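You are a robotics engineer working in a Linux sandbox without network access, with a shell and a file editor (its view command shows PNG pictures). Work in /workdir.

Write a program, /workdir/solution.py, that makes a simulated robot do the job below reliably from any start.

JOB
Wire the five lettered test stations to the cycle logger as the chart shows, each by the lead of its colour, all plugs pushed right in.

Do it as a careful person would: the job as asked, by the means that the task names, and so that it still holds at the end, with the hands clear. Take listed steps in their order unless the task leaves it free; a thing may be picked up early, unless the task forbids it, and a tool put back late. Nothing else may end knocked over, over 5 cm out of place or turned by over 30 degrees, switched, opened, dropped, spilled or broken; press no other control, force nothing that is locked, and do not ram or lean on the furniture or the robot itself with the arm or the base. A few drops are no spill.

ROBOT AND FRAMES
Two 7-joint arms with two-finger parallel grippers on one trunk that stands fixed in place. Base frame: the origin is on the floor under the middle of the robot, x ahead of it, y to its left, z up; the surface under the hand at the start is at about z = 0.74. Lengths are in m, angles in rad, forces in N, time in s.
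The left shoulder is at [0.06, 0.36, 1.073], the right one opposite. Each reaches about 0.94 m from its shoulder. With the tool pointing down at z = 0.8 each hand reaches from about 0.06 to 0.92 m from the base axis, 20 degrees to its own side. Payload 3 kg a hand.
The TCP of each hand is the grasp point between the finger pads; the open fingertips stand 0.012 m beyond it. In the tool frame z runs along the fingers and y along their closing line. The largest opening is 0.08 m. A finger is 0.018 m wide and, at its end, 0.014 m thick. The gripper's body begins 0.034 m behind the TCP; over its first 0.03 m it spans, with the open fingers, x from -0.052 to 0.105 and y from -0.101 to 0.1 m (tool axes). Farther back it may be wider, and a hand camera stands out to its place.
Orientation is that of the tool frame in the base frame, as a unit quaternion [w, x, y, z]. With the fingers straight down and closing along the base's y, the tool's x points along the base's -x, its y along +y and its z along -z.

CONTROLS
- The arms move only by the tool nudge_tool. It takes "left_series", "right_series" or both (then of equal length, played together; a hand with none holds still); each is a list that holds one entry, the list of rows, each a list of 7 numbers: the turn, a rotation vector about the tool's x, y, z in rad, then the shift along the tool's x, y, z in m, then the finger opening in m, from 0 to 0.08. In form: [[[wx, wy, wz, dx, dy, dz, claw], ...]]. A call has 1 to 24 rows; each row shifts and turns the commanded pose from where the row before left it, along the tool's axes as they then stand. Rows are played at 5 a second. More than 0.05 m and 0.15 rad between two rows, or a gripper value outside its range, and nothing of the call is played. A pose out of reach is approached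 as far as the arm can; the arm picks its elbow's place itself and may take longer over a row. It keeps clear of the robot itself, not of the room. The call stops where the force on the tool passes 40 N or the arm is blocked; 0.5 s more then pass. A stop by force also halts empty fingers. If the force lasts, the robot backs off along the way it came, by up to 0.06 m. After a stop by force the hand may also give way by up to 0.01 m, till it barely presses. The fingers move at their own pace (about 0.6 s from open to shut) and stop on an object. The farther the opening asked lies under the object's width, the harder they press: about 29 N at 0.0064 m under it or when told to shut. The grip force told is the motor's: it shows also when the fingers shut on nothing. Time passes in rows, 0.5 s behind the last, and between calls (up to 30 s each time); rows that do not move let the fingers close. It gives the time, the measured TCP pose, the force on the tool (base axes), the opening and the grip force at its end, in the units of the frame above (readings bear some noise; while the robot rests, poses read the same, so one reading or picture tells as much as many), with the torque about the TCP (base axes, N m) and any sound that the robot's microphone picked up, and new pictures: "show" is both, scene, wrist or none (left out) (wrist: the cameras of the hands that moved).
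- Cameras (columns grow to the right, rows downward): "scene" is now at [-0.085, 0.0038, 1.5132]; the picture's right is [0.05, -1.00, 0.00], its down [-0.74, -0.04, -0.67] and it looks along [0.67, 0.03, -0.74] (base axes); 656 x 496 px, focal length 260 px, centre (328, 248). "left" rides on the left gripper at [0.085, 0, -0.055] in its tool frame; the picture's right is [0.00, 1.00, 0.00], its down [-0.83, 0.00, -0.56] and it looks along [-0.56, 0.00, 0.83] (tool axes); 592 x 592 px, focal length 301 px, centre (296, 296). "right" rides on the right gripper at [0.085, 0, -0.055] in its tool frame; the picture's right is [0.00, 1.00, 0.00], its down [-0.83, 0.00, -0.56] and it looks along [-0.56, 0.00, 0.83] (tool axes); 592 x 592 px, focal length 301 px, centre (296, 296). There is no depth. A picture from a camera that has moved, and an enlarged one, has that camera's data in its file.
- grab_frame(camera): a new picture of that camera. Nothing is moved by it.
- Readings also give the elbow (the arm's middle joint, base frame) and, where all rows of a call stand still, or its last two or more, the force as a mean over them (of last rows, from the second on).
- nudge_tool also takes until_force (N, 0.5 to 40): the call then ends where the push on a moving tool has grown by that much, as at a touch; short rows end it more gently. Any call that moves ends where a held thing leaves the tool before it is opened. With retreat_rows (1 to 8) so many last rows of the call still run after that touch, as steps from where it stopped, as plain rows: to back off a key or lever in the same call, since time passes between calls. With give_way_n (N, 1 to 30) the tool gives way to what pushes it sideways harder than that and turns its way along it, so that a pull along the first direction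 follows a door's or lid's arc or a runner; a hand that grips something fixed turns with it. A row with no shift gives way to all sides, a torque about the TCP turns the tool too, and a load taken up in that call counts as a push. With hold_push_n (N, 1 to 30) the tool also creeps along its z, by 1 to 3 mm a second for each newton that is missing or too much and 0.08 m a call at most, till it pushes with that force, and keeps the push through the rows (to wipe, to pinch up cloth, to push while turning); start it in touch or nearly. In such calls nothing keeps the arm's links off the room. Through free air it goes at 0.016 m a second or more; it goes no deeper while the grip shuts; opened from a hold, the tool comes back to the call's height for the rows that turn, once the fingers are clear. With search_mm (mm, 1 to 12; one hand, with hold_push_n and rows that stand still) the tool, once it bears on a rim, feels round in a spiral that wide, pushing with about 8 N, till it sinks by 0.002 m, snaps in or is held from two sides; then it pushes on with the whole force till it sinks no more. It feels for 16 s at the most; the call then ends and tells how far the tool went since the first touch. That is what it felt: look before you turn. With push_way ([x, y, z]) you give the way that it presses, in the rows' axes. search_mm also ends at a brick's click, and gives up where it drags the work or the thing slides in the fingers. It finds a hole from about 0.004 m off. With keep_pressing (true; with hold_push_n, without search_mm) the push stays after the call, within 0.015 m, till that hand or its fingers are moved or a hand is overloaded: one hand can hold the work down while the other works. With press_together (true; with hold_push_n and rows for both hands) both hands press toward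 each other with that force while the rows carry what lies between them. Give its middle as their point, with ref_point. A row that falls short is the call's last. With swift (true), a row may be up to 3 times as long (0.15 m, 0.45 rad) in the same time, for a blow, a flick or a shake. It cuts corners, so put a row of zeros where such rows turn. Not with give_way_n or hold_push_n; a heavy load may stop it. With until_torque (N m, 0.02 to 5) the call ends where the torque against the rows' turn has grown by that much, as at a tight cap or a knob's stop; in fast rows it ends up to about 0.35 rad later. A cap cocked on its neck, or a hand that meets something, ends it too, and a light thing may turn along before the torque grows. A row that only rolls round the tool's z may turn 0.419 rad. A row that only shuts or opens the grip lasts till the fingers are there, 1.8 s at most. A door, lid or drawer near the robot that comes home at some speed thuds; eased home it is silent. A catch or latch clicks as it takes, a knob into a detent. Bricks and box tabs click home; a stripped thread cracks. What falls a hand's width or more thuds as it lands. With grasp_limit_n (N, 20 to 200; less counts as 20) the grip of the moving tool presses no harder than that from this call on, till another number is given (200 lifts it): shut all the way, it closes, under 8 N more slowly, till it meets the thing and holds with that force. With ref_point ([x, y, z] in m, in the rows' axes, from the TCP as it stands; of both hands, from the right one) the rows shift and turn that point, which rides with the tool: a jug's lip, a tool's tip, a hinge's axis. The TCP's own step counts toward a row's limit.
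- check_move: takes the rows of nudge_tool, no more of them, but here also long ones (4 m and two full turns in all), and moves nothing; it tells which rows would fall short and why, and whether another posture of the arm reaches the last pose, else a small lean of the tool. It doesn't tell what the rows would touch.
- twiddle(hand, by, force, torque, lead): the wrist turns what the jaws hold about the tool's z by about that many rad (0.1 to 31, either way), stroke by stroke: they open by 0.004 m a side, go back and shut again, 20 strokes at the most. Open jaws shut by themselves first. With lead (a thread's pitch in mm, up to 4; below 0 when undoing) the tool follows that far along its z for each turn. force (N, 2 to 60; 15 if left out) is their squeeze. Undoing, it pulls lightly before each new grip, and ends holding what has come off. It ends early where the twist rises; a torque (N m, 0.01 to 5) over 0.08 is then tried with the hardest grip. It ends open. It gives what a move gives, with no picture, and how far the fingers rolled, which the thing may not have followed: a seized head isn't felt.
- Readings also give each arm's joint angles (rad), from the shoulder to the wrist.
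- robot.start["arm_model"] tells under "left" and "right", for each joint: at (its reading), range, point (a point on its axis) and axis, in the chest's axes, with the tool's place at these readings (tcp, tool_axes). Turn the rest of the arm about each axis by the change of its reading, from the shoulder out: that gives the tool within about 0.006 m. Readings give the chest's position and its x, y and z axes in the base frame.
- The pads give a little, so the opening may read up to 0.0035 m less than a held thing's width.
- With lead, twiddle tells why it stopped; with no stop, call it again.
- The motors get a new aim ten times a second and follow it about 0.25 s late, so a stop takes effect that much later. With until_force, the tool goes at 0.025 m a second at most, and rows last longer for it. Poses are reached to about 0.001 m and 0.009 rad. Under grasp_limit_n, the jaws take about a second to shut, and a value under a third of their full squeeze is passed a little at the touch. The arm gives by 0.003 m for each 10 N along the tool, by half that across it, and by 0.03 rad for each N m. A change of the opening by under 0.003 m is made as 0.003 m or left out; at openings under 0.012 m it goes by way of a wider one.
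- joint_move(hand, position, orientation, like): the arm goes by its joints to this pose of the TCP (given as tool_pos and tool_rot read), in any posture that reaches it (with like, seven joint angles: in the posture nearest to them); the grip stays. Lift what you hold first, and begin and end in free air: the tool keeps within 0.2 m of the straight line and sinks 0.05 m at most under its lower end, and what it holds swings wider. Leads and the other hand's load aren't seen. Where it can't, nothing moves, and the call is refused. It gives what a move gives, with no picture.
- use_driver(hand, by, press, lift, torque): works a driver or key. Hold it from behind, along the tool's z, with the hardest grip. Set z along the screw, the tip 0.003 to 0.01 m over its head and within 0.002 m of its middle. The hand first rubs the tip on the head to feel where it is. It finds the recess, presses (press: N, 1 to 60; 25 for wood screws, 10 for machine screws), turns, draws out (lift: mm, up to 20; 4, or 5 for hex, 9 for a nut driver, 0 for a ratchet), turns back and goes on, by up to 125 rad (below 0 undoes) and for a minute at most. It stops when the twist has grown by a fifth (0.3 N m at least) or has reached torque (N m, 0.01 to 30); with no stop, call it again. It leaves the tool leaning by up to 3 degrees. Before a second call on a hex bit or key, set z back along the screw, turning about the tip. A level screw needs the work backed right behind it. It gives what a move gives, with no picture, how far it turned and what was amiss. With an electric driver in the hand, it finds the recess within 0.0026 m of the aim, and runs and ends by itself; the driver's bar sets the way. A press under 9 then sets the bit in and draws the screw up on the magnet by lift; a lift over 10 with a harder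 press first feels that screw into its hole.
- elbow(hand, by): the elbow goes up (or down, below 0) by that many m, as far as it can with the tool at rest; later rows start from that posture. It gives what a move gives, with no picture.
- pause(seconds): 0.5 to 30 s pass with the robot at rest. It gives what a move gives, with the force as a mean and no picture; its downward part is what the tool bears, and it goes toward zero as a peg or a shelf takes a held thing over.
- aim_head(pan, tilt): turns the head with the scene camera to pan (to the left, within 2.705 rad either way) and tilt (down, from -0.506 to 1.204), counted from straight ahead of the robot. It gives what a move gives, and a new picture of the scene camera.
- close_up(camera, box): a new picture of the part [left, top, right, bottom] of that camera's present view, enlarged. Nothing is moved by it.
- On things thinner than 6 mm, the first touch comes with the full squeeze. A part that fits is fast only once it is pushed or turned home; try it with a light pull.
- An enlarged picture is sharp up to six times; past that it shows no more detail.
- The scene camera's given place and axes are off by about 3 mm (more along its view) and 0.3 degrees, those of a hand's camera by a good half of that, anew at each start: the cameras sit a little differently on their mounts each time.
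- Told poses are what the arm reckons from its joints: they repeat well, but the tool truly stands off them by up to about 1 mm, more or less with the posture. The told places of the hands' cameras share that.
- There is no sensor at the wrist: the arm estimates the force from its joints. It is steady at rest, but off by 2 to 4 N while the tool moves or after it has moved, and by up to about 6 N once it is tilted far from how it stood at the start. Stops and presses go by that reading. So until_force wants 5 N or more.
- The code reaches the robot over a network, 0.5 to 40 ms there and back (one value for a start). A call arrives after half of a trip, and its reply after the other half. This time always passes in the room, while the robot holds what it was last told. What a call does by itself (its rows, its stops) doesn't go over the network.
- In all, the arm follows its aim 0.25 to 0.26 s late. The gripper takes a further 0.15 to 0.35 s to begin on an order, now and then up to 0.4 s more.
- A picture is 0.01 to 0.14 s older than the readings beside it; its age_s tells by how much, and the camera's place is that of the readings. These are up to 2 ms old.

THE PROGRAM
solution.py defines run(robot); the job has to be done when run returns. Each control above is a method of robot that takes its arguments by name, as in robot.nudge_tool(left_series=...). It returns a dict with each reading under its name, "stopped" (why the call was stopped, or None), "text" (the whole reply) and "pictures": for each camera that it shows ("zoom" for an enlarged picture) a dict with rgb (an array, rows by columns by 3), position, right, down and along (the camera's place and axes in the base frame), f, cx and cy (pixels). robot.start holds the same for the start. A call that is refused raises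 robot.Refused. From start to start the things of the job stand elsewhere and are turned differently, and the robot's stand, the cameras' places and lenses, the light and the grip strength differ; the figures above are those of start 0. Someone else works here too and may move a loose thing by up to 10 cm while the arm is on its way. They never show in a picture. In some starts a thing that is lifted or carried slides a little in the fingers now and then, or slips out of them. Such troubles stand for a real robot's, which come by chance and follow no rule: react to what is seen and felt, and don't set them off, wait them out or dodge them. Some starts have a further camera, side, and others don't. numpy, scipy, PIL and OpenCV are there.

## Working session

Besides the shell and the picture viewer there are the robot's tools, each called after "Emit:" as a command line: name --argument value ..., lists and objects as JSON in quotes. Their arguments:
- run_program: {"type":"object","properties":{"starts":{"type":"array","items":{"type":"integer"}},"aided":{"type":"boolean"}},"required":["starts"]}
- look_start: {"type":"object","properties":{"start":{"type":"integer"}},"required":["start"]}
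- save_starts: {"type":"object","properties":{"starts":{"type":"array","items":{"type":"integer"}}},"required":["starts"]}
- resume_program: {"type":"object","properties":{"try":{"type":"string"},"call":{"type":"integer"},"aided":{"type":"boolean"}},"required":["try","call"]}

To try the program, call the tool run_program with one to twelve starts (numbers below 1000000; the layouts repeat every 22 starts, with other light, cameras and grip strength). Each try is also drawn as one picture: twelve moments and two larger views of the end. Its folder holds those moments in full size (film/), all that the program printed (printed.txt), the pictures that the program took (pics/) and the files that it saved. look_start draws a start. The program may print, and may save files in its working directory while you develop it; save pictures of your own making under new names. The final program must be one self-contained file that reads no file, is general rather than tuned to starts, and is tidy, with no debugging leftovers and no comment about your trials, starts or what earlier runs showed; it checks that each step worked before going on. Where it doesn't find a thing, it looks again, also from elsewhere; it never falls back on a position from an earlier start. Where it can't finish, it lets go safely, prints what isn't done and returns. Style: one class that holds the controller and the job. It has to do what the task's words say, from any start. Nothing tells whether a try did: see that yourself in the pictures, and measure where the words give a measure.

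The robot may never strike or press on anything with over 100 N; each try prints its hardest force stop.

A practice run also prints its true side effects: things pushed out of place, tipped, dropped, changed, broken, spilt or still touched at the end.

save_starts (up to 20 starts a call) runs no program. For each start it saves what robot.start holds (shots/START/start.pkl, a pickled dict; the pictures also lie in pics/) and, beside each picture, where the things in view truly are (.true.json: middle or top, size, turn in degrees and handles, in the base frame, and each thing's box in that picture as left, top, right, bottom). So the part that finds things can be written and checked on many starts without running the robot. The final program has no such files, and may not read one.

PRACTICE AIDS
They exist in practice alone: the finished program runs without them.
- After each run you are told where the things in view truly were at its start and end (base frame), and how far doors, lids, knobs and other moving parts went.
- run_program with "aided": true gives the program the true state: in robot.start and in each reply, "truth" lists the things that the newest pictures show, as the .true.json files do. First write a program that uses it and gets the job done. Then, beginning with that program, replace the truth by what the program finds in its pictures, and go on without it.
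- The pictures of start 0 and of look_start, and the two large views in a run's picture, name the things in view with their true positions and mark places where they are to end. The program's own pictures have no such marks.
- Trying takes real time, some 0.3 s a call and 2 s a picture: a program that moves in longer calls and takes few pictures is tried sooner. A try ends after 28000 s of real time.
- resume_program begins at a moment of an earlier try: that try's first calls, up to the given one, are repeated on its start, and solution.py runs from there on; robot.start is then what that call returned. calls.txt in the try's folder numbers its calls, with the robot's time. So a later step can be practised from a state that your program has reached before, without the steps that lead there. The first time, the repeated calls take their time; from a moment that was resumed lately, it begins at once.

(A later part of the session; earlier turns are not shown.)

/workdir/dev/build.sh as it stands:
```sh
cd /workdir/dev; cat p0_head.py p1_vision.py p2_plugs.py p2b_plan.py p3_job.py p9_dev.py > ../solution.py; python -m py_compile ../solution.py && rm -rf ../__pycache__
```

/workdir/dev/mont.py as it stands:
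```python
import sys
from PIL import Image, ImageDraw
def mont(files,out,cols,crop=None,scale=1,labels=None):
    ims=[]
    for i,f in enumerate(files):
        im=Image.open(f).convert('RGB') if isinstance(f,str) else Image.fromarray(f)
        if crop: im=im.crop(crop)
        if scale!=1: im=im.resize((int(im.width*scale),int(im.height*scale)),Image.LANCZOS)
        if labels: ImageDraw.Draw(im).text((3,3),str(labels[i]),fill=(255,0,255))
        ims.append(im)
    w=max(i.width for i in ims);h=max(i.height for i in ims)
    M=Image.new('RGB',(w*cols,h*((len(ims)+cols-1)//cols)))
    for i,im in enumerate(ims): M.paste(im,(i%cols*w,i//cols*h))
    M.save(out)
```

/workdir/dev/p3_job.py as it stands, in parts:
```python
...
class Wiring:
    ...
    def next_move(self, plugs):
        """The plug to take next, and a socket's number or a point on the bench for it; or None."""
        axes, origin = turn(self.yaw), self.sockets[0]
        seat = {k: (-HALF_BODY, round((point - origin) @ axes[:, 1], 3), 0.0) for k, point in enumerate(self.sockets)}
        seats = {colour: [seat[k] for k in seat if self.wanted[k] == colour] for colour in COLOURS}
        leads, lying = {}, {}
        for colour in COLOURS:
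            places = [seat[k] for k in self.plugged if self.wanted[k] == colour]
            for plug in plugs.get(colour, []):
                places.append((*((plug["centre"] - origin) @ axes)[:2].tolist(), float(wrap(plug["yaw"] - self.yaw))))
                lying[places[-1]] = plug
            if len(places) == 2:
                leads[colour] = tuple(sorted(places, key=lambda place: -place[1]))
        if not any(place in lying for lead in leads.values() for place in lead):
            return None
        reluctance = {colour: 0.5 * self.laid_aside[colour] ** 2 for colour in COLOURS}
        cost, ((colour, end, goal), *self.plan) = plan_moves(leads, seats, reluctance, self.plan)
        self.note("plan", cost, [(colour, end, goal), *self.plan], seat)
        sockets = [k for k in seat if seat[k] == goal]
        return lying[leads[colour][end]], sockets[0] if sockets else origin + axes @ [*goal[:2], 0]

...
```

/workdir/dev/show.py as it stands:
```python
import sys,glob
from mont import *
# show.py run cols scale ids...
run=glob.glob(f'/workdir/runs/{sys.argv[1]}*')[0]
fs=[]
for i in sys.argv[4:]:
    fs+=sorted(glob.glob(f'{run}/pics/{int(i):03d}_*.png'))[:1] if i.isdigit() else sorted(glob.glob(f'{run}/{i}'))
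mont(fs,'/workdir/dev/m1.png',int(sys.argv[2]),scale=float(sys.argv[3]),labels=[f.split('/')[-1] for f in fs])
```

Emit:
run_program --starts '[9,11,3]'

```text
start 9: the program crashed; ended at 45 s after 35 calls; force stops 0; side effects: none; picture: runs/013_start9/film.png
truly, at the start (base frame, m): yellow test lead middle [0.526, 0.186, 0.743]; yellow plug middle [0.633, 0.182, 0.747], turned -107.0 degrees; yellow plug middle [0.616, 0.128, 0.747], turned -107.0 degrees; red test lead middle [0.423, 0.324, 0.731]; red plug middle [0.526, 0.348, 0.747], turned -92.0 degrees; red plug middle [0.524, 0.293, 0.747], turned -92.0 degrees; white test lead middle [0.539, -0.105, 0.744]; white plug middle [0.638, -0.063, 0.747], turned -79.0 degrees; white plug middle [0.645, -0.117, 0.747], turned -82.0 degrees; blue test lead middle [0.564, -0.01, 0.743]; blue plug middle [0.658, 0.042, 0.747], turned -76.0 degrees; blue plug middle [0.671, -0.012, 0.747], turned -76.0 degrees; orange test lead middle [0.664, -0.317, 0.743]; orange plug middle [0.766, -0.286, 0.747], turned -88.0 degrees; orange plug middle [0.768, -0.342, 0.747], turned -88.0 degrees
truly, at the end (base frame, m): yellow test lead middle [0.526, 0.186, 0.743]; yellow plug middle [0.633, 0.182, 0.747], turned -107.0 degrees; yellow plug middle [0.616, 0.128, 0.747], turned -107.0 degrees; red test lead middle [0.423, 0.324, 0.731]; red plug middle [0.526, 0.348, 0.747], turned -92.0 degrees; red plug middle [0.524, 0.293, 0.747], turned -92.0 degrees; white test lead middle [0.539, -0.105, 0.744]; white plug middle [0.638, -0.063, 0.747], turned -79.0 degrees; white plug middle [0.645, -0.117, 0.747], turned -82.0 degrees; blue test lead middle [0.564, -0.01, 0.743]; blue plug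 middle [0.658, 0.042, 0.747], turned -76.0 degrees; blue plug middle [0.671, -0.012, 0.747], turned -76.0 degrees; orange test lead middle [0.576, -0.312, 0.743]; orange plug middle [0.659, -0.274, 0.747], turned -83.0 degrees; orange plug middle [0.699, -0.332, 0.747], turned -95.0 degrees
ot Traceback (most recent call last):
  File "<frozen runpy>", line 203, in _run_module_as_main
  File "<frozen runpy>", line 88, in _run_code
  File "solution.py", line 1388, in run
    _run(_Spy(robot))
    ~~~~^^^^^^^^^^^^^
  File "solution.py", line 1291, in run
    Wiring(robot).do_job()
    ~~~~~~~~~~~~~~~~~~~~^^
  File "solution.py", line 1277, in do_job
    choice = (stuck[0], None) if stuck else self.next_move(plugs)
                                            ~~~~~~~~~~~~~~^^^^^^^
  File "solution.py", line 1234, in next_move
    cost, ((colour, end, goal), *self.plan) = plan_moves(leads, seats, reluctance, self.plan)
                                              ~~~~~~~~~~^^^^^^^^^^^^^^^^^^^^^^^^^^^^^^^^^^^^^
  File "solution.py", line 677, in plan_moves
    plans = [anneal(moves, 1.0) for moves in starts * max(8 // len(starts), 2)]
             ~~~~~~^^^^^^^^^^^^
  File "solution.py", line 660, in anneal
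    best = now = (cost_of(moves), moves)
                  ~~~~~~~^^^^^^^
  File "solution.py", line 639, in cost_of
    return plan_cost(moves, leads, all_seats) + sum(reluctance[move[0]] for move in moves if move[2] not in all_seats)
           ~~~~~~~~~^^^^^^^^^^^^^^^^^^^^^^^^^
  File "solution.py", line 615, in plan_cost
    curls += curled * [(min(goal[1], mate[1]) - 0.02, max(goal[1], mate[1]) + 0.02)]
             ~~~~~~~^~~~~~~~~~~~~~~~~~~~~~~~~~~~~~~~~~~~~~~~~~~~~~~~~~~~~~~~~~~~~~~~
TypeError: can't multiply sequence by non-int of type 'numpy.bool'

start 11: the program crashed; ended at 12 s after 19 calls; force stops 0; side effects: none; picture: runs/013_start11/film.png
truly, at the start (base frame, m): yellow test lead middle [0.522, 0.178, 0.743]; yellow plug middle [0.627, 0.196, 0.747], turned -96.0 degrees; yellow plug middle [0.622, 0.14, 0.747], turned -96.0 degrees; red test lead middle [0.662, 0.401, 0.743]; red plug middle [0.762, 0.439, 0.747], turned -84.0 degrees; red plug middle [0.767, 0.383, 0.747], turned -84.0 degrees; white test lead middle [0.559, -0.229, 0.745]; white plug middle [0.649, -0.17, 0.747], turned -71.0 degrees; white plug middle [0.666, -0.223, 0.748], turned -73.0 degrees; blue test lead middle [0.565, 0.021, 0.743]; blue plug middle [0.653, 0.082, 0.747], turned -70.0 degrees; blue plug middle [0.672, 0.029, 0.747], turned -70.0 degrees; orange test lead middle [0.566, -0.281, 0.743]; orange plug middle [0.672, -0.278, 0.747], turned -104.0 degrees; orange plug middle [0.66, -0.331, 0.747], turned -103.0 degrees
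truly, at the end (base frame, m): yellow test lead middle [0.522, 0.178, 0.743]; yellow plug middle [0.627, 0.196, 0.747], turned -96.0 degrees; yellow plug middle [0.622, 0.14, 0.747], turned -96.0 degrees; red test lead middle [0.662, 0.401, 0.743]; red plug middle [0.762, 0.439, 0.747], turned -84.0 degrees; red plug middle [0.767, 0.383, 0.747], turned -84.0 degrees; white test lead middle [0.559, -0.229, 0.745]; white plug middle [0.649, -0.17, 0.747], turned -71.0 degrees; white plug middle [0.666, -0.223, 0.748], turned -73.0 degrees; blue test lead middle [0.565, 0.021, 0.743]; blue plug middle [0.653, 0.082, 0.747], turned -70.0 degrees; blue plug middle [0.672, 0.029, 0.747], turned -70.0 degrees; orange test lead middle [0.566, -0.281, 0.743]; orange plug middle [0.672, -0.278, 0.747], turned -104.0 degrees; orange plug middle [0.66, -0.331, 0.747], turned -103.0 degrees
Traceback (most recent call last):
  File "solution.py", line 1388, in run
    _run(_Spy(robot))
    ~~~~^^^^^^^^^^^^^
  File "solution.py", line 1291, in run
    Wiring(robot).do_job()
    ~~~~~~~~~~~~~~~~~~~~^^
  File "solution.py", line 1277, in do_job
    choice = (stuck[0], None) if stuck else self.next_move(plugs)
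                                            ~~~~~~~~~~~~~~^^^^^^^
  File "solution.py", line 1234, in next_move
    cost, ((colour, end, goal), *self.plan) = plan_moves(leads, seats, reluctance, self.plan)
                                              ~~~~~~~~~~^^^^^^^^^^^^^^^^^^^^^^^^^^^^^^^^^^^^^
  File "solution.py", line 677, in plan_moves
    plans = [anneal(moves, 1.0) for moves in starts * max(8 // len(starts), 2)]
             ~~~~~~^^^^^^^^^^^^
  File "solution.py", line 660, in anneal
    best = now = (cost_of(moves), moves)
                  ~~~~~~~^^^^^^^
  File "solution.py", line 639, in cost_of
    return plan_cost(moves, leads, all_seats) + sum(reluctance[move[0]] for move in moves if move[2] not in all_seats)
           ~~~~~~~~~^^^^^^^^^^^^^^^^^^^^^^^^^
  File "solution.py", line 615, in plan_cost
    curls += curled * [(min(goal[1], mate[1]) - 0.02, max(goal[1], mate[1]) + 0.02)]
             ~~~~~~~^~~~~~~~~~~~~~~~~~~~~~~~~~~~~~~~~~~~~~~~~~~~~~~~~~~~~~~~~~~~~~~~
TypeError: can't multiply sequence by non-int of type 'numpy.bool'

start 3: the program crashed; ended at 12 s after 19 calls; force stops 0; side effects: none; picture: runs/013_start3/film.png
truly, at the start (base frame, m): yellow test lead middle [0.512, 0.171, 0.743]; yellow plug middle [0.619, 0.174, 0.747], turned -103.0 degrees; yellow plug middle [0.606, 0.119, 0.747], turned -103.0 degrees; red test lead middle [0.56, 0.418, 0.743]; red plug middle [0.664, 0.395, 0.747], turned -117.0 degrees; red plug middle [0.639, 0.345, 0.747], turned -117.0 degrees; white test lead middle [0.504, -0.131, 0.745]; white plug middle [0.609, -0.11, 0.747], turned -95.0 degrees; white plug middle [0.606, -0.168, 0.748], turned -95.0 degrees; blue test lead middle [0.521, -0.031, 0.743]; blue plug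 middle [0.593, 0.048, 0.747], turned -58.0 degrees; blue plug middle [0.623, 0.0, 0.747], turned -58.0 degrees; orange test lead middle [0.525, -0.198, 0.744]; orange plug middle [0.624, -0.239, 0.747], turned -127.0 degrees; orange plug middle [0.593, -0.282, 0.747], turned -127.0 degrees
truly, at the end (base frame, m): yellow test lead middle [0.512, 0.171, 0.743]; yellow plug middle [0.619, 0.174, 0.747], turned -103.0 degrees; yellow plug middle [0.606, 0.119, 0.747], turned -103.0 degrees; red test lead middle [0.56, 0.418, 0.743]; red plug middle [0.664, 0.395, 0.747], turned -117.0 degrees; red plug middle [0.639, 0.345, 0.747], turned -117.0 degrees; white test lead middle [0.504, -0.131, 0.745]; white plug middle [0.609, -0.11, 0.747], turned -95.0 degrees; white plug middle [0.606, -0.168, 0.748], turned -95.0 degrees; blue test lead middle [0.521, -0.031, 0.743]; blue plug middle [0.593, 0.048, 0.747], turned -58.0 degrees; blue plug middle [0.623, 0.0, 0.747], turned -58.0 degrees; orange test lead middle [0.525, -0.198, 0.744]; orange plug middle [0.624, -0.239, 0.747], turned -127.0 degrees; orange plug middle [0.593, -0.282, 0.747], turned -127.0 degrees
Traceback (most recent call last):
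  File "solution.py", line 1388, in run
    _run(_Spy(robot))
    ~~~~^^^^^^^^^^^^^
  File "solution.py", line 1291, in run
    Wiring(robot).do_job()
    ~~~~~~~~~~~~~~~~~~~~^^
  File "solution.py", line 1277, in do_job
    choice = (stuck[0], None) if stuck else self.next_move(plugs)
                                            ~~~~~~~~~~~~~~^^^^^^^
  File "solution.py", line 1234, in next_move
    cost, ((colour, end, goal), *self.plan) = plan_moves(leads, seats, reluctance, self.plan)
                                              ~~~~~~~~~~^^^^^^^^^^^^^^^^^^^^^^^^^^^^^^^^^^^^^
  File "solution.py", line 677, in plan_moves
    plans = [anneal(moves, 1.0) for moves in starts * max(8 // len(starts), 2)]
             ~~~~~~^^^^^^^^^^^^
  File "solution.py", line 660, in anneal
    best = now = (cost_of(moves), moves)
                  ~~~~~~~^^^^^^^
  File "solution.py", line 639, in cost_of
    return plan_cost(moves, leads, all_seats) + sum(reluctance[move[0]] for move in moves if move[2] not in all_seats)
           ~~~~~~~~~^^^^^^^^^^^^^^^^^^^^^^^^^
  File "solution.py", line 615, in plan_cost
    curls += curled * [(min(goal[1], mate[1]) - 0.02, max(goal[1], mate[1]) + 0.02)]
             ~~~~~~~^~~~~~~~~~~~~~~~~~~~~~~~~~~~~~~~~~~~~~~~~~~~~~~~~~~~~~~~~~~~~~~~
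TypeError: can't multiply sequence by non-int of type 'numpy.bool'
```

```bash
cd /workdir/dev && python - <<'E'
s=open('p2b_plan.py').read()
s=s.replace("            curls += curled * [(min(goal[1], mate[1]) - 0.02, max(goal[1], mate[1]) + 0.02)]\n","            if curled:\n                curls.append((min(goal[1], mate[1]) - 0.02, max(goal[1], mate[1]) + 0.02))\n")
open('p2b_plan.py','w').write(s)
s=open('p3_job.py').read()
s=s.replace("round((point - origin) @ axes[:, 1], 3)","round(float((point - origin) @ axes[:, 1]), 3)")
open('p3_job.py','w').write(s)
E
bash build.sh; cut -c1-330 ../runs/013_start9/log.txt; cut -c1-430 ../runs/013_start11/log.txt; python show.py 013_start9 3 1 '*.jpg'
```

```text
[17] job {0: 'yellow', 1: 'red', 7: 'white', 8: 'blue', 9: 'orange', 2: 'white', 3: 'yellow', 4: 'blue', 5: 'red', 6: 'orange'} [0.722  0.0608 0.782 ] -0.0029944824559510995 {'left': array([ 0.0015, -0.0005, -0.0012]), 'right': array([-0.0003,  0.0006,  0.0013]), 'scene': array([0., 0., 0.])}
[19] survey red(0.526,0.346,-1|0.86,1.0,1.0) red(0.523,0.291,-1|0.87,0.9,1.0) orange(0.768,-0.348,5|0.61,0.8,1.0) orange(0.758,-0.293,-14|0.57,0.8,1.0) yellow(0.618,0.127,-18|0.53,0.9,1.0) yellow(0.635,0.180,-24|0.52,0.7,1.0) blue(0.658,0.038,13|0.84,0.9,1.0) blue(0.671,-0.016,14|0.82,0.9,1.0) white(0.638,-0.067,11|0.78,0.9,1.0)
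[21] blocked False
[21] grasp orange(0.767,-0.287,3|0.75,1.0,1.0) cost 1.78 behind 0.125 yaw 3 tilt 0
[25] down [0.0006 0.0005 0.0002] [-0.4 -1.3  3.9] [0.173, 0.696, 0.007, 1.969, -0.01, 0.475, 0.129]
[27] grip 0.0022 43.7 [0.0005 0.0004 0.0001] [-0.3 -1.3  2.3]
[27] tow 1.3320875102749241 [-0.11    0.0003  0.005 ] -0.17157120655197064
[29] result right orange None True
[35] survey red(0.524,0.291,-1|0.88,0.9,1.0) red(0.526,0.346,-1|0.84,0.9,1.0) orange(0.658,-0.278,7|0.65,0.9,1.0) orange(0.700,-0.338,-2|0.64,0.8,1.0) yellow(0.617,0.126,-22|0.56,0.8,1.0) yellow(0.636,0.180,-23|0.55,0.7,1.0) blue(0.658,0.038,14|0.84,0.9,1.0) blue(0.672,-0.016,14|0.81,0.9,1.0) white(0.638,-0.067,11|0.79,0.9,1.0) 
[17] job {0: 'yellow', 1: 'red', 7: 'white', 8: 'blue', 9: 'orange', 2: 'white', 3: 'yellow', 4: 'blue', 5: 'red', 6: 'orange'} [0.7143 0.0632 0.782 ] -0.0019133639855556702 {'left': array([-0.001 , -0.0014, -0.0009]), 'right': array([ 0.0016, -0.0002, -0.0024]), 'scene': array([0., 0., 0.])}
[19] survey red(0.759,0.379,5|0.86,1.0,1.0) red(0.753,0.434,6|0.82,1.0,1.0) orange(0.653,-0.332,-9|0.59,0.9,1.0) orange(0.666,-0.280,-10|0.54,0.8,1.0) yellow(0.623,0.195,-8|0.50,1.0,1.0) yellow(0.618,0.140,-12|0.56,0.6,1.0) blue(0.666,0.028,20|0.75,1.0,1.0) blue(0.646,0.080,21|0.75,1.0,1.0) white(0.641,-0.171,20|0.85,1.0,1.0) white(0.658,-0.224,18|0.82,1.0,1.0)
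```

View /workdir/dev/m1.png

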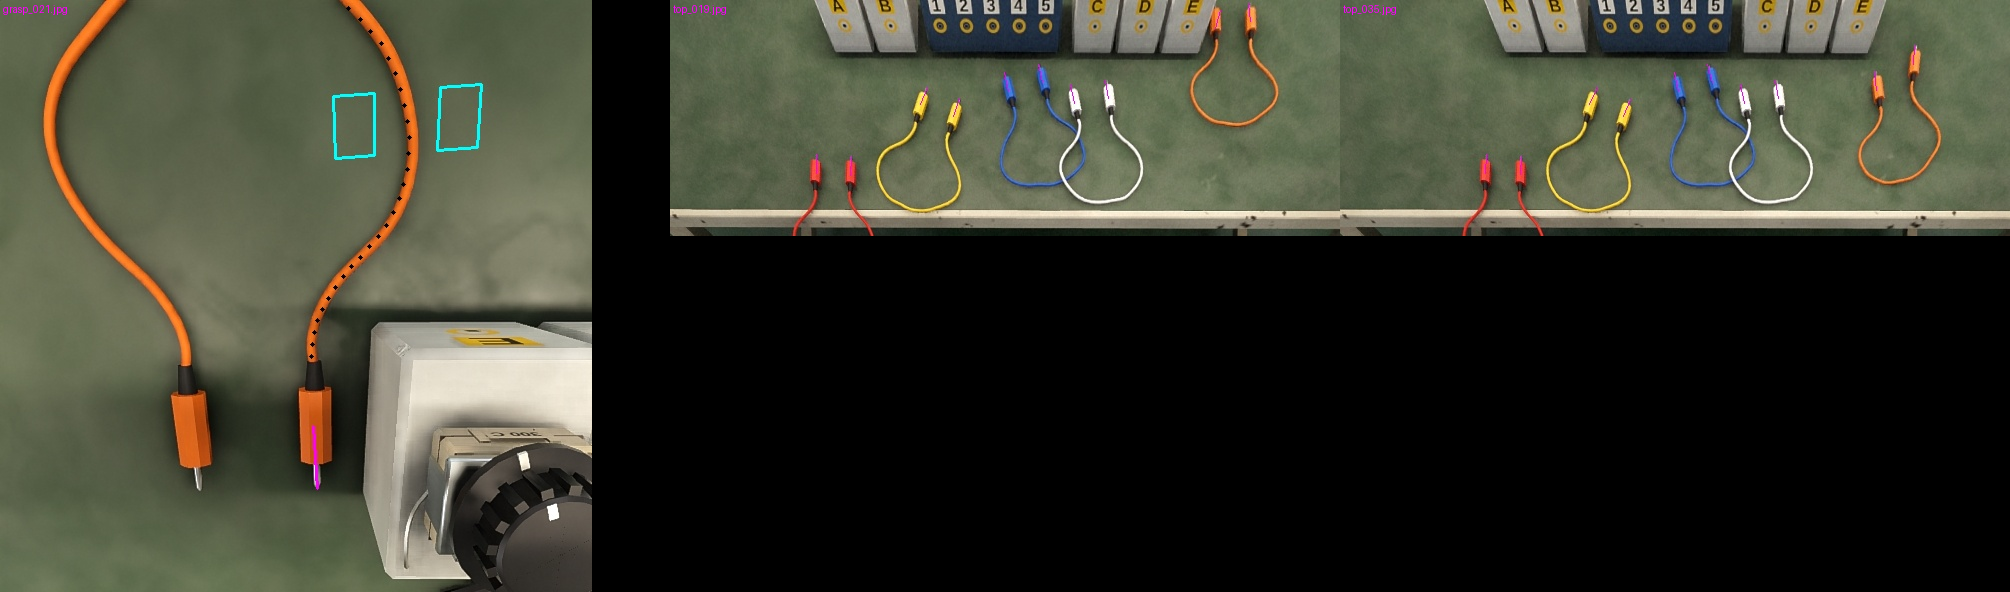

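Emit:
run_program --starts '[1,3,4,6,8,9,10,11]'

```text
start 1: the program ran to its end; ended at 1166 s after 558 calls; force stops 0; side effects: none; picture: runs/014_start1/film.png
truly, at the start (base frame, m): yellow test lead middle [0.553, 0.126, 0.743]; yellow plug middle [0.656, 0.157, 0.747], turned -88.0 degrees; yellow plug middle [0.657, 0.101, 0.747], turned -88.0 degrees; red test lead middle [0.476, 0.322, 0.742]; red plug middle [0.573, 0.277, 0.747], turned -130.0 degrees; red plug middle [0.537, 0.234, 0.747], turned -130.0 degrees; white test lead middle [0.52, -0.193, 0.743]; white plug middle [0.626, -0.2, 0.747], turned -110.0 degrees; white plug middle [0.61, -0.257, 0.747], turned -110.0 degrees; blue test lead middle [0.558, -0.077, 0.744]; blue plug middle [0.651, -0.026, 0.747], turned -74.0 degrees; blue plug middle [0.666, -0.081, 0.747], turned -76.0 degrees; orange test lead middle [0.593, -0.416, 0.743]; orange plug middle [0.699, -0.397, 0.747], turned -95.0 degrees; orange plug middle [0.694, -0.453, 0.747], turned -95.0 degrees
truly, at the end (base frame, m): yellow test lead middle [0.609, 0.099, 0.757]; yellow plug middle [0.707, 0.19, 0.782], turned -90.0 degrees; yellow plug middle [0.707, 0.005, 0.782], turned -90.0 degrees; red test lead middle [0.609, 0.023, 0.759]; red plug middle [0.707, 0.12, 0.782], turned -90.0 degrees; red plug middle [0.707, -0.075, 0.782], turned -90.0 degrees; white test lead middle [0.586, -0.221, 0.751]; white plug middle [0.534, -0.166, 0.747], turned 170.0 degrees; white plug middle [0.706, -0.19, 0.781], turned -90.0 degrees; blue test lead middle [0.612, -0.155, 0.756]; blue plug middle [0.707, -0.035, 0.782], turned -89.0 degrees; blue plug middle [0.707, -0.26, 0.782], turned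 -90.0 degrees; orange test lead middle [0.598, -0.369, 0.751]; orange plug middle [0.707, -0.33, 0.781], turned -91.0 degrees; orange plug middle [0.694, -0.448, 0.747], turned -115.0 degrees
oE bp b3 wp wC bD yA y2 rp rB r4 w1! w1! w1! w1! solution.py:1373: RuntimeWarning: invalid value encountered in arccos
  _w(tag, _p(plug), g and f"cost {g.cost:.2f} behind {g.behind:.3f} yaw {np.degrees(tool_yaw(g.axes)):.0f} tilt {np.degrees(np.arccos(-g.axes[2, 2])):.0f}")
w1! w1! w1! w1! w1! w1! w1! w1! w1! w1! w1! w1! w1! w1! w1 real 1504 cpu 92

start 3: the program ran to its end; ended at 1312 s after 619 calls; force stops 0; side effects: none; picture: runs/014_start3/film.png
truly, at the start (base frame, m): yellow test lead middle [0.512, 0.171, 0.743]; yellow plug middle [0.619, 0.174, 0.747], turned -103.0 degrees; yellow plug middle [0.606, 0.119, 0.747], turned -103.0 degrees; red test lead middle [0.56, 0.418, 0.743]; red plug middle [0.664, 0.395, 0.747], turned -117.0 degrees; red plug middle [0.639, 0.345, 0.747], turned -117.0 degrees; white test lead middle [0.504, -0.131, 0.745]; white plug middle [0.609, -0.11, 0.747], turned -95.0 degrees; white plug middle [0.606, -0.168, 0.748], turned -95.0 degrees; blue test lead middle [0.521, -0.031, 0.743]; blue plug middle [0.593, 0.048, 0.747], turned -58.0 degrees; blue plug middle [0.623, 0.0, 0.747], turned -58.0 degrees; orange test lead middle [0.525, -0.198, 0.744]; orange plug middle [0.624, -0.239, 0.747], turned -127.0 degrees; orange plug middle [0.593, -0.282, 0.747], turned -127.0 degrees
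truly, at the end (base frame, m): yellow test lead middle [0.61, 0.189, 0.756]; yellow plug middle [0.707, 0.29, 0.782], turned -90.0 degrees; yellow plug middle [0.707, 0.105, 0.782], turned -90.0 degrees; red test lead middle [0.58, 0.268, 0.75]; red plug middle [0.637, 0.399, 0.747], turned -42.0 degrees; red plug middle [0.707, 0.22, 0.782], turned -90.0 degrees; white test lead middle [0.545, -0.099, 0.763]; white plug middle [0.488, 0.009, 0.747], turned -176.0 degrees; white plug middle [0.706, -0.09, 0.782], turned -90.0 degrees; blue test lead middle [0.617, -0.018, 0.771]; blue plug middle [0.707, 0.065, 0.782], turned -90.0 degrees; blue plug middle [0.707, -0.16, 0.782], turned -90.0 degrees; orange test lead middle [0.629, -0.104, 0.77]; orange plug middle [0.707, -0.23, 0.782], turned -91.0 degrees; orange plug middle [0.707, -0.015, 0.782], turned -90.0 degrees
op rB rp b3 wp wC bD oE y2 yA rp w1! o5 rp w1! yA w1! solution.py:1373: RuntimeWarning: invalid value encountered in arccos
  _w(tag, _p(plug), g and f"cost {g.cost:.2f} behind {g.behind:.3f} yaw {np.degrees(tool_yaw(g.axes)):.0f} tilt {np.degrees(np.arccos(-g.axes[2, 2])):.0f}")
w1! w1! w1! w1! w1! w1! w1! w1! w1! w1 w1 w1 w1! real 1761 cpu 101

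start 4: the program ran to its end; ended at 1039 s after 497 calls; force stops 4, the hardest at 50 N; side effects: none; picture: runs/014_start4/film.png
truly, at the start (base frame, m): yellow test lead middle [0.538, 0.272, 0.744]; yellow plug middle [0.621, 0.338, 0.747], turned -67.0 degrees; yellow plug middle [0.644, 0.288, 0.747], turned -67.0 degrees; red test lead middle [0.631, 0.461, 0.743]; red plug middle [0.708, 0.536, 0.747], turned -61.0 degrees; red plug middle [0.735, 0.487, 0.747], turned -61.0 degrees; white test lead middle [0.484, -0.06, 0.742]; white plug middle [0.571, 0.003, 0.747], turned -69.0 degrees; white plug middle [0.591, -0.05, 0.747], turned -69.0 degrees; blue test lead middle [0.566, 0.181, 0.744]; blue plug middle [0.669, 0.211, 0.747], turned -89.0 degrees; blue plug middle [0.67, 0.155, 0.747], turned -89.0 degrees; orange test lead middle [0.645, -0.221, 0.743]; orange plug middle [0.751, -0.211, 0.747], turned -100.0 degrees; orange plug middle [0.742, -0.266, 0.747], turned -100.0 degrees
truly, at the end (base frame, m): yellow test lead middle [0.657, 0.286, 0.783]; yellow plug middle [0.706, 0.39, 0.782], turned -90.0 degrees; yellow plug middle [0.707, 0.205, 0.782], turned -90.0 degrees; red test lead middle [0.462, 0.671, 0.74]; red plug middle [0.55, 0.691, 0.747], turned -90.0 degrees; red plug middle [0.575, 0.679, 0.747], turned -68.0 degrees; white test lead middle [0.628, 0.094, 0.769]; white plug middle [0.707, 0.245, 0.782], turned -90.0 degrees; white plug middle [0.707, 0.01, 0.782], turned -90.0 degrees; blue test lead middle [0.527, 0.212, 0.736]; blue plug middle [0.707, 0.165, 0.782], turned -90.0 degrees; blue plug middle [0.457, 0.219, 0.593], turned 169.0 degrees; orange test lead middle [0.622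, -0.015, 0.776]; orange plug middle [0.707, -0.13, 0.782], turned -91.0 degrees; orange plug middle [0.707, 0.085, 0.782], turned -90.0 degrees
bp b3 wp wC oE oE w1 bD! bD bD o5 yA rt! rt! rt! rt rt! rt rt yt! yt! y2 rp rt! y2 real 1423 cpu 95

start 6: the program ran to its end; ended at 744 s after 368 calls; force stops 0; side effects: none; picture: runs/014_start6/film.png
truly, at the start (base frame, m): yellow test lead middle [0.592, 0.282, 0.743]; yellow plug middle [0.699, 0.244, 0.747], turned -119.0 degrees; yellow plug middle [0.655, 0.202, 0.747], turned -125.0 degrees; red test lead middle [0.639, 0.441, 0.743]; red plug middle [0.746, 0.45, 0.747], turned -100.0 degrees; red plug middle [0.736, 0.395, 0.747], turned -100.0 degrees; white test lead middle [0.523, -0.128, 0.742]; white plug middle [0.611, -0.066, 0.747], turned -70.0 degrees; white plug middle [0.629, -0.119, 0.747], turned -69.0 degrees; blue test lead middle [0.578, 0.134, 0.743]; blue plug middle [0.686, 0.135, 0.747], turned -102.0 degrees; blue plug middle [0.67, 0.08, 0.747], turned -107.0 degrees; orange test lead middle [0.572, -0.218, 0.743]; orange plug middle [0.678, -0.206, 0.747], turned -98.0 degrees; orange plug middle [0.669, -0.262, 0.747], turned -99.0 degrees
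truly, at the end (base frame, m): yellow test lead middle [0.659, 0.197, 0.757]; yellow plug middle [0.757, 0.29, 0.782], turned -90.0 degrees; yellow plug middle [0.757, 0.105, 0.782], turned -90.0 degrees; red test lead middle [0.671, 0.116, 0.78]; red plug middle [0.757, 0.025, 0.782], turned -90.0 degrees; red plug middle [0.757, 0.22, 0.782], turned -90.0 degrees; white test lead middle [0.676, -0.004, 0.761]; white plug middle [0.757, 0.145, 0.782], turned -90.0 degrees; white plug middle [0.757, -0.09, 0.782], turned -90.0 degrees; blue test lead middle [0.665, -0.051, 0.756]; blue plug middle [0.757, 0.065, 0.782], turned -89.0 degrees; blue plug middle [0.757, -0.16, 0.782], turned -90.0 degrees; orange test lead middle [0.662, -0.123, 0.757]; orange plug middle [0.757, -0.015, 0.782], turned -90.0 degrees; orange plug middle [0.757, -0.23, 0.782], turned -90.0 degrees
bp b3 oE wC w1 bD! yA bD bD o5 y2 rB r4 real 1038 cpu 50

start 8: the program ran to its end; ended at 753 s after 375 calls; force stops 0; side effects: none; picture: runs/014_start8/film.png
truly, at the start (base frame, m): yellow test lead middle [0.495, 0.147, 0.743]; yellow plug middle [0.598, 0.173, 0.747], turned -91.0 degrees; yellow plug middle [0.597, 0.117, 0.747], turned -91.0 degrees; red test lead middle [0.67, 0.439, 0.743]; red plug middle [0.77, 0.399, 0.747], turned -127.0 degrees; red plug middle [0.736, 0.354, 0.747], turned -127.0 degrees; white test lead middle [0.561, -0.182, 0.743]; white plug middle [0.664, -0.153, 0.748], turned -90.0 degrees; white plug middle [0.664, -0.209, 0.747], turned -89.0 degrees; blue test lead middle [0.562, -0.096, 0.744]; blue plug middle [0.653, -0.038, 0.747], turned -73.0 degrees; blue plug middle [0.669, -0.091, 0.747], turned -73.0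 degrees; orange test lead middle [0.645, -0.42, 0.743]; orange plug middle [0.742, -0.374, 0.747], turned -80.0 degrees; orange plug middle [0.751, -0.43, 0.747], turned -80.0 degrees
truly, at the end (base frame, m): yellow test lead middle [0.609, 0.146, 0.756]; yellow plug middle [0.707, 0.24, 0.782], turned -90.0 degrees; yellow plug middle [0.707, 0.055, 0.782], turned -90.0 degrees; red test lead middle [0.619, 0.061, 0.778]; red plug middle [0.707, -0.025, 0.782], turned -90.0 degrees; red plug middle [0.707, 0.17, 0.782], turned -90.0 degrees; white test lead middle [0.611, -0.021, 0.763]; white plug middle [0.707, 0.095, 0.782], turned -89.0 degrees; white plug middle [0.707, -0.14, 0.782], turned -91.0 degrees; blue test lead middle [0.614, -0.099, 0.756]; blue plug middle [0.707, 0.015, 0.782], turned -90.0 degrees; blue plug middle [0.707, -0.21, 0.782], turned -90.0 degrees; orange test lead middle [0.621, -0.166, 0.775]; orange plug middle [0.707, -0.28, 0.782], turned -90.0 degrees; orange plug middle [0.707, -0.065, 0.782], turned -90.0 degrees
oE ot wp wC bD y2 yA rB rt w1 b3 o5 r4 real 1061 cpu 55

start 9: the program ran to its end; ended at 959 s after 486 calls; force stops 0; side effects: none; picture: runs/014_start9/film.png
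truly, at the start (base frame, m): yellow test lead middle [0.526, 0.186, 0.743]; yellow plug middle [0.633, 0.182, 0.747], turned -107.0 degrees; yellow plug middle [0.616, 0.128, 0.747], turned -107.0 degrees; red test lead middle [0.423, 0.324, 0.731]; red plug middle [0.526, 0.348, 0.747], turned -92.0 degrees; red plug middle [0.524, 0.293, 0.747], turned -92.0 degrees; white test lead middle [0.539, -0.105, 0.744]; white plug middle [0.638, -0.063, 0.747], turned -79.0 degrees; white plug middle [0.645, -0.117, 0.747], turned -82.0 degrees; blue test lead middle [0.564, -0.01, 0.743]; blue plug middle [0.658, 0.042, 0.747], turned -76.0 degrees; blue plug middle [0.671, -0.012, 0.747], turned -76.0 degrees; orange test lead middle [0.664, -0.317, 0.743]; orange plug middle [0.766, -0.286, 0.747], turned -88.0 degrees; orange plug middle [0.768, -0.342, 0.747], turned -88.0 degrees
truly, at the end (base frame, m): yellow test lead middle [0.609, 0.2, 0.756]; yellow plug middle [0.707, 0.29, 0.782], turned -90.0 degrees; yellow plug middle [0.707, 0.105, 0.782], turned -91.0 degrees; red test lead middle [0.528, 0.246, 0.732]; red plug middle [0.707, 0.22, 0.782], turned -90.0 degrees; red plug middle [0.456, 0.234, 0.59], turned 172.0 degrees; white test lead middle [0.525, -0.102, 0.733]; white plug middle [0.453, -0.09, 0.591], turned -3.0 degrees; white plug middle [0.707, -0.09, 0.782], turned -90.0 degrees; blue test lead middle [0.618, -0.018, 0.768]; blue plug middle [0.707, 0.065, 0.782], turned -90.0 degrees; blue plug middle [0.707, -0.16, 0.782], turned -90.0 degrees; orange test lead middle [0.608, -0.123, 0.77]; orange plug middle [0.707, -0.015, 0.782], turned -89.0 degrees; orange plug middle [0.707, -0.23, 0.782], turned -91.0 degrees
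ot bD wC b3 op oE y2 yA rp rB w1! o5 rB r4! r4 w1 w1 w1 real 1363 cpu 62

start 10: the program ran to its end; ended at 953 s after 445 calls; force stops 0; side effects: none; picture: runs/014_start10/film.png
truly, at the start (base frame, m): yellow test lead middle [0.529, 0.241, 0.743]; yellow plug middle [0.634, 0.26, 0.747], turned -95.0 degrees; yellow plug middle [0.629, 0.204, 0.747], turned -95.0 degrees; red test lead middle [0.483, 0.39, 0.742]; red plug middle [0.59, 0.394, 0.747], turned -103.0 degrees; red plug middle [0.577, 0.34, 0.747], turned -103.0 degrees; white test lead middle [0.572, -0.025, 0.743]; white plug middle [0.681, -0.023, 0.747], turned -101.0 degrees; white plug middle [0.665, -0.075, 0.747], turned -103.0 degrees; blue test lead middle [0.561, 0.059, 0.745]; blue plug middle [0.641, 0.124, 0.747], turned -65.0 degrees; blue plug middle [0.67, 0.079, 0.747], turned -67.0 degrees; orange test lead middle [0.447, -0.201, 0.738]; orange plug middle [0.55, -0.228, 0.747], turned -120.0 degrees; orange plug middle [0.522, -0.276, 0.747], turned -120.0 degrees
truly, at the end (base frame, m): yellow test lead middle [0.608, 0.253, 0.755]; yellow plug middle [0.707, 0.34, 0.782], turned -90.0 degrees; yellow plug middle [0.707, 0.155, 0.782], turned -91.0 degrees; red test lead middle [0.607, 0.179, 0.766]; red plug middle [0.707, 0.27, 0.782], turned -90.0 degrees; red plug middle [0.707, 0.075, 0.782], turned -90.0 degrees; white test lead middle [0.525, -0.053, 0.733]; white plug middle [0.454, -0.042, 0.586], turned -6.0 degrees; white plug middle [0.707, -0.04, 0.782], turned -90.0 degrees; blue test lead middle [0.615, 0.031, 0.769]; blue plug middle [0.707, 0.115, 0.782], turned -90.0 degrees; blue plug middle [0.707, -0.11, 0.782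], turned -90.0 degrees; orange test lead middle [0.608, -0.073, 0.771]; orange plug middle [0.707, 0.035, 0.782], turned -89.0 degrees; orange plug middle [0.707, -0.18, 0.782], turned -90.0 degrees
bp b3 op wp wC bD oE y2 yp rp yA rB r4 w1! o5 w1! w1 w1 real 1308 cpu 93

start 11: the program ran to its end; ended at 894 s after 429 calls; force stops 0; side effects: none; picture: runs/014_start11/film.png
truly, at the start (base frame, m): yellow test lead middle [0.522, 0.178, 0.743]; yellow plug middle [0.627, 0.196, 0.747], turned -96.0 degrees; yellow plug middle [0.622, 0.14, 0.747], turned -96.0 degrees; red test lead middle [0.662, 0.401, 0.743]; red plug middle [0.762, 0.439, 0.747], turned -84.0 degrees; red plug middle [0.767, 0.383, 0.747], turned -84.0 degrees; white test lead middle [0.559, -0.229, 0.745]; white plug middle [0.649, -0.17, 0.747], turned -71.0 degrees; white plug middle [0.666, -0.223, 0.748], turned -73.0 degrees; blue test lead middle [0.565, 0.021, 0.743]; blue plug middle [0.653, 0.082, 0.747], turned -70.0 degrees; blue plug middle [0.672, 0.029, 0.747], turned -70.0 degrees; orange test lead middle [0.566, -0.281, 0.743]; orange plug middle [0.672, -0.278, 0.747], turned -104.0 degrees; orange plug middle [0.66, -0.331, 0.747], turned -103.0 degrees
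truly, at the end (base frame, m): yellow test lead middle [0.609, 0.197, 0.756]; yellow plug middle [0.707, 0.29, 0.782], turned -90.0 degrees; yellow plug middle [0.707, 0.105, 0.782], turned -90.0 degrees; red test lead middle [0.621, 0.116, 0.779]; red plug middle [0.707, 0.025, 0.782], turned -90.0 degrees; red plug middle [0.707, 0.22, 0.782], turned -90.0 degrees; white test lead middle [0.621, 0.0, 0.764]; white plug middle [0.707, 0.145, 0.782], turned -90.0 degrees; white plug middle [0.707, -0.09, 0.782], turned -90.0 degrees; blue test lead middle [0.616, -0.052, 0.756]; blue plug middle [0.707, 0.065, 0.782], turned -90.0 degrees; blue plug middle [0.707, -0.16, 0.782], turned -90.0 degrees; orange test lead middle [0.611, -0.123, 0.759]; orange plug middle [0.707, -0.015, 0.782], turned -90.0 degrees; orange plug middle [0.707, -0.23, 0.782], turned -90.0 degrees
bp b3 wp wC op rt oE y2 w1 bD! solution.py:1373: RuntimeWarning: invalid value encountered in arccos
  _w(tag, _p(plug), g and f"cost {g.cost:.2f} behind {g.behind:.3f} yaw {np.degrees(tool_yaw(g.axes)):.0f} tilt {np.degrees(np.arccos(-g.axes[2, 2])):.0f}")
bD bD o5 yA rB r4 real 1253 cpu 86
```

```bash
cd /workdir/dev && cat > lg.sh <<'E'
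# lg.sh run from to [width]
awk -v a=$2 -v b=$3 '{n=substr($1,2)+0; if(n>=a&&n<=b)print}' ../runs/$1/log.txt | grep -v -E '\] (push|survey)' | sed 's/the force on the tool changed by as much as was asked/FORCE/; s/nudge_tool //' | cut -c1-${4:-200}
E
for s in 1 3 4 6 9 10 11; do echo == $s; grep -n -B7 -m1 'result.*False' ../runs/014_start$s/log.txt | grep -v -E '\] (push|survey)' | sed 's/the force on the tool changed by as much as was asked/FORCE/' | cut -c1-230; done
```

```text
== 1
151-[309] plan 8.57 wR>1 oR>5
152-[311] grasp white(0.640,-0.191,62|0.80,1.0,1.0) cost 1.22 behind 0.011 yaw 20 tilt 18
153-[315] down [-0.0016  0.0003  0.0005] [0.8 0.8 0.1] [0.182, 0.67, 0.056, 2.187, -0.171, -0.024, 0.051]
154-[316] grip 0.0133 26.5 [-0.0016  0.0002  0.0004] [0.7 0.5 0. ]
155-[318]   .. nudge_tool stopped in row 5 (right hand): FORCE; the commanded pose now lies on the row's line, as far along as the tool got [] [('right', [0.6116, -0.2081, 0.8247], [3.7, 0.5, -4.9])]
156-[319]   .. nudge_tool stopped in row 1 (right hand): FORCE; the commanded pose now lies on the row's line, as far along as the tool got [] [('right', [0.6061, -0.2113, 0.823], [7.5, 2.6, -6.0])]
157:[321] result right white 2 False
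== 3
140-[292] plan 5.86 wL>1 oR>5 rL>(0.34) yL>A rL>4
141-[294] grasp white(0.641,-0.058,33|0.87,1.0,1.0) cost 0.52 behind 0.005 yaw 3 tilt 18
142-[298] down [ 0.0008 -0.0005  0.0004] [-0.3 -2.5 -0.8] [0.667, 0.895, -0.037, 1.637, -0.459, 0.4, 1.103]
143-[299] grip 0.013 42.8 [ 0.0008 -0.0005  0.0005] [-0.6 -1.6  0. ]
144-[302]   .. nudge_tool stopped in row 10 (left hand): FORCE; the commanded pose now lies on the row's line, as far along as the tool got [] [('left', [0.647, 0.0964, 0.8633], [2.5, -10.1, -4.2])]
145-[303]   .. nudge_tool stopped in row 2 (left hand): FORCE; the commanded pose now lies on the row's line, as far along as the tool got [] [('left', [0.6351, 0.096, 0.8613], [6.5, -11.1, -6.7])]
146:[305] result left white 2 False
== 4
91-[193] plan 5.48 bR>D oR>5 yR>2 yL>A rR>B rL>4
92-[195] grasp blue(0.649,0.114,-2|0.90,1.0,1.0) cost 0.00 behind 0.005 yaw -2 tilt 18
93-[199] down [-0.0007  0.0003  0.0003] [-2.9  0.4  2.4] [0.831, 1.002, -0.159, 1.449, -0.188, 0.483, 0.949]
94-[200] grip 0.0132 26.6 [-0.0007  0.0003  0.0003] [-2.6  0.7  1.4]
95-[203]   .. nudge_tool stopped in row 8 (right hand): FORCE; the commanded pose now lies on the row's line, as far along as the tool got [] [('right', [0.6417, -0.0056, 0.8626], [1.1, 5.4, -1.8])]
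96-[204]   .. nudge_tool stopped in row 2 (right hand): FORCE; the commanded pose now lies on the row's line, as far along as the tool got [] [('right', [0.6316, -0.0088, 0.8617], [3.7, 7.6, -2.5])]
97:[206] result right blue 8 False
== 6
73-[154] plan 4.47 bR>D yL>A yR>2 rR>B oL>5 rL>4
74-[156] grasp blue(0.693,0.022,0|0.82,1.0,1.0) cost 0.00 behind 0.005 yaw 0 tilt 18
75-[160] down [-0.0004 -0.0001  0.0005] [ 1.1 -0.8  2. ] [0.611, 0.941, -0.07, 1.566, -0.314, 0.391, 0.85]
76-[161] grip 0.013 37.6 [-0.0006 -0.0002  0.0016] [ 1.9 -0.9  2.3]
77-[164]   .. nudge_tool stopped in row 8 (right hand): FORCE; the commanded pose now lies on the row's line, as far along as the tool got [] [('right', [0.6946, -0.1083, 0.8643], [4.0, 7.7, -2.2])]
78-[165]   .. nudge_tool stopped in row 2 (right hand): FORCE; the commanded pose now lies on the row's line, as far along as the tool got [] [('right', [0.6886, -0.111, 0.8618], [2.9, 10.0, -3.1])]
79:[167] result right blue 8 False
== 9
131-[269] plan 0.27 wL>1 oL>5 rL>B rR>4
132-[271] grasp white(0.625,-0.063,12|0.87,1.0,0.9) cost 0.00 behind 0.005 yaw 12 tilt 18
133-[275] down [0.0002 0.0008 0.0003] [-1.  -2.   1.5] [0.539, 0.883, 0.133, 1.641, -0.721, 0.517, 1.44]
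134-[276] grip 0.0129 43.9 [0.0003 0.0008 0.0004] [-1.  -2.   1.6]
135-[279]   .. nudge_tool stopped in row 10 (left hand): FORCE; the commanded pose now lies on the row's line, as far along as the tool got [] [('left', [0.6412, 0.0922, 0.8636], [2.8, -6.0, -2.3])]
136-[280]   .. nudge_tool stopped in row 2 (left hand): FORCE; the commanded pose now lies on the row's line, as far along as the tool got [] [('left', [0.6249, 0.0887, 0.8611], [7.8, -6.4, -6.1])]
137:[282] result left white 2 False
== 10
162-[346] plan 0.2 wL>1 oL>5
163-[348] grasp white(0.641,0.006,-0|0.94,1.0,1.0) cost 0.00 behind 0.005 yaw -0 tilt 18
164-[352] down [0.     0.0014 0.0016] [-0.5  0.9  1.5] [0.527, 0.805, 0.002, 1.822, -0.579, 0.288, 1.059]
165-[353] grip 0.0131 42.6 [0.     0.0014 0.0012] [0.  1.5 1.2]
166-[356]   .. nudge_tool stopped in row 8 (left hand): FORCE; the commanded pose now lies on the row's line, as far along as the tool got [] [('left', [0.6443, 0.1437, 0.8635], [1.9, -6.7, -2.7])]
167-[357]   .. nudge_tool stopped in row 2 (left hand): FORCE; the commanded pose now lies on the row's line, as far along as the tool got [] [('left', [0.6443, 0.1481, 0.8638], [1.9, -9.2, -5.0])]
168-[358]   .. nudge_tool stopped in row 11 (left hand): FORCE; the commanded pose now lies on the row's line, as far along as the tool got [] [('left', [0.6429, 0.1522, 0.7733], [-2.8, -0.4, -0.9])]
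169:[358] result left white 2 False
== 11
113-[245] plan 3.35 bR>D yL>A rR>B rL>4 oL>5
114-[247] grasp blue(0.633,-0.020,-18|0.77,1.0,1.0) cost 0.20 behind 0.005 yaw -18 tilt 24
115-[251] down [ 0.0005 -0.001   0.0011] [-0.2  0.2  0.9] [0.766, 0.799, -0.234, 1.857, -0.586, 0.298, 1.484]
116-[252] grip 0.0129 37.5 [ 0.0005 -0.001   0.0011] [-0.1  0.2  1.2]
117-[255]   .. nudge_tool stopped in row 6 (right hand): FORCE; the commanded pose now lies on the row's line, as far along as the tool got [] [('right', [0.6376, -0.1034, 0.8636], [2.8, 5.1, -4.6])]
118-[256]   .. nudge_tool stopped in row 2 (right hand): FORCE; the commanded pose now lies on the row's line, as far along as the tool got [] [('right', [0.6316, -0.1073, 0.8633], [5.2, 7.5, -6.3])]
119:[258] result right blue 8 False
```

```bash
cd /workdir/dev && cat > tops.py <<'E'
# tops.py cols scale run:call,call,...   (the survey at or before each call; 'a-b' all between)
import sys,glob
from mont import mont
fs=[]
for a in sys.argv[3:]:
    run,ids=a.split(':');T=sorted(glob.glob(f'/workdir/runs/{run}/top_*.jpg'),key=lambda f:int(f.split('_')[-1][:-4]));N=[int(f.split('_')[-1][:-4]) for f in T]
    for i in ids.split(','):
        if '-' in i: lo,hi=map(int,i.split('-'));fs+=[f for f,n in zip(T,N) if lo<=n<=hi]
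        else: fs.append([f for f,n in zip(T,N) if n<=int(i)][-1])
mont(fs,'/workdir/dev/m1.png',int(sys.argv[1]),scale=float(sys.argv[2]),labels=[f[14:-4] for f in fs])
E
python tops.py 3 0.98 014_start1:309-360 014_start3:292-345 014_start4:193-245 014_start6:154-240 014_start10:346-420 014_start11:245-300
```

```text
(no output)
```

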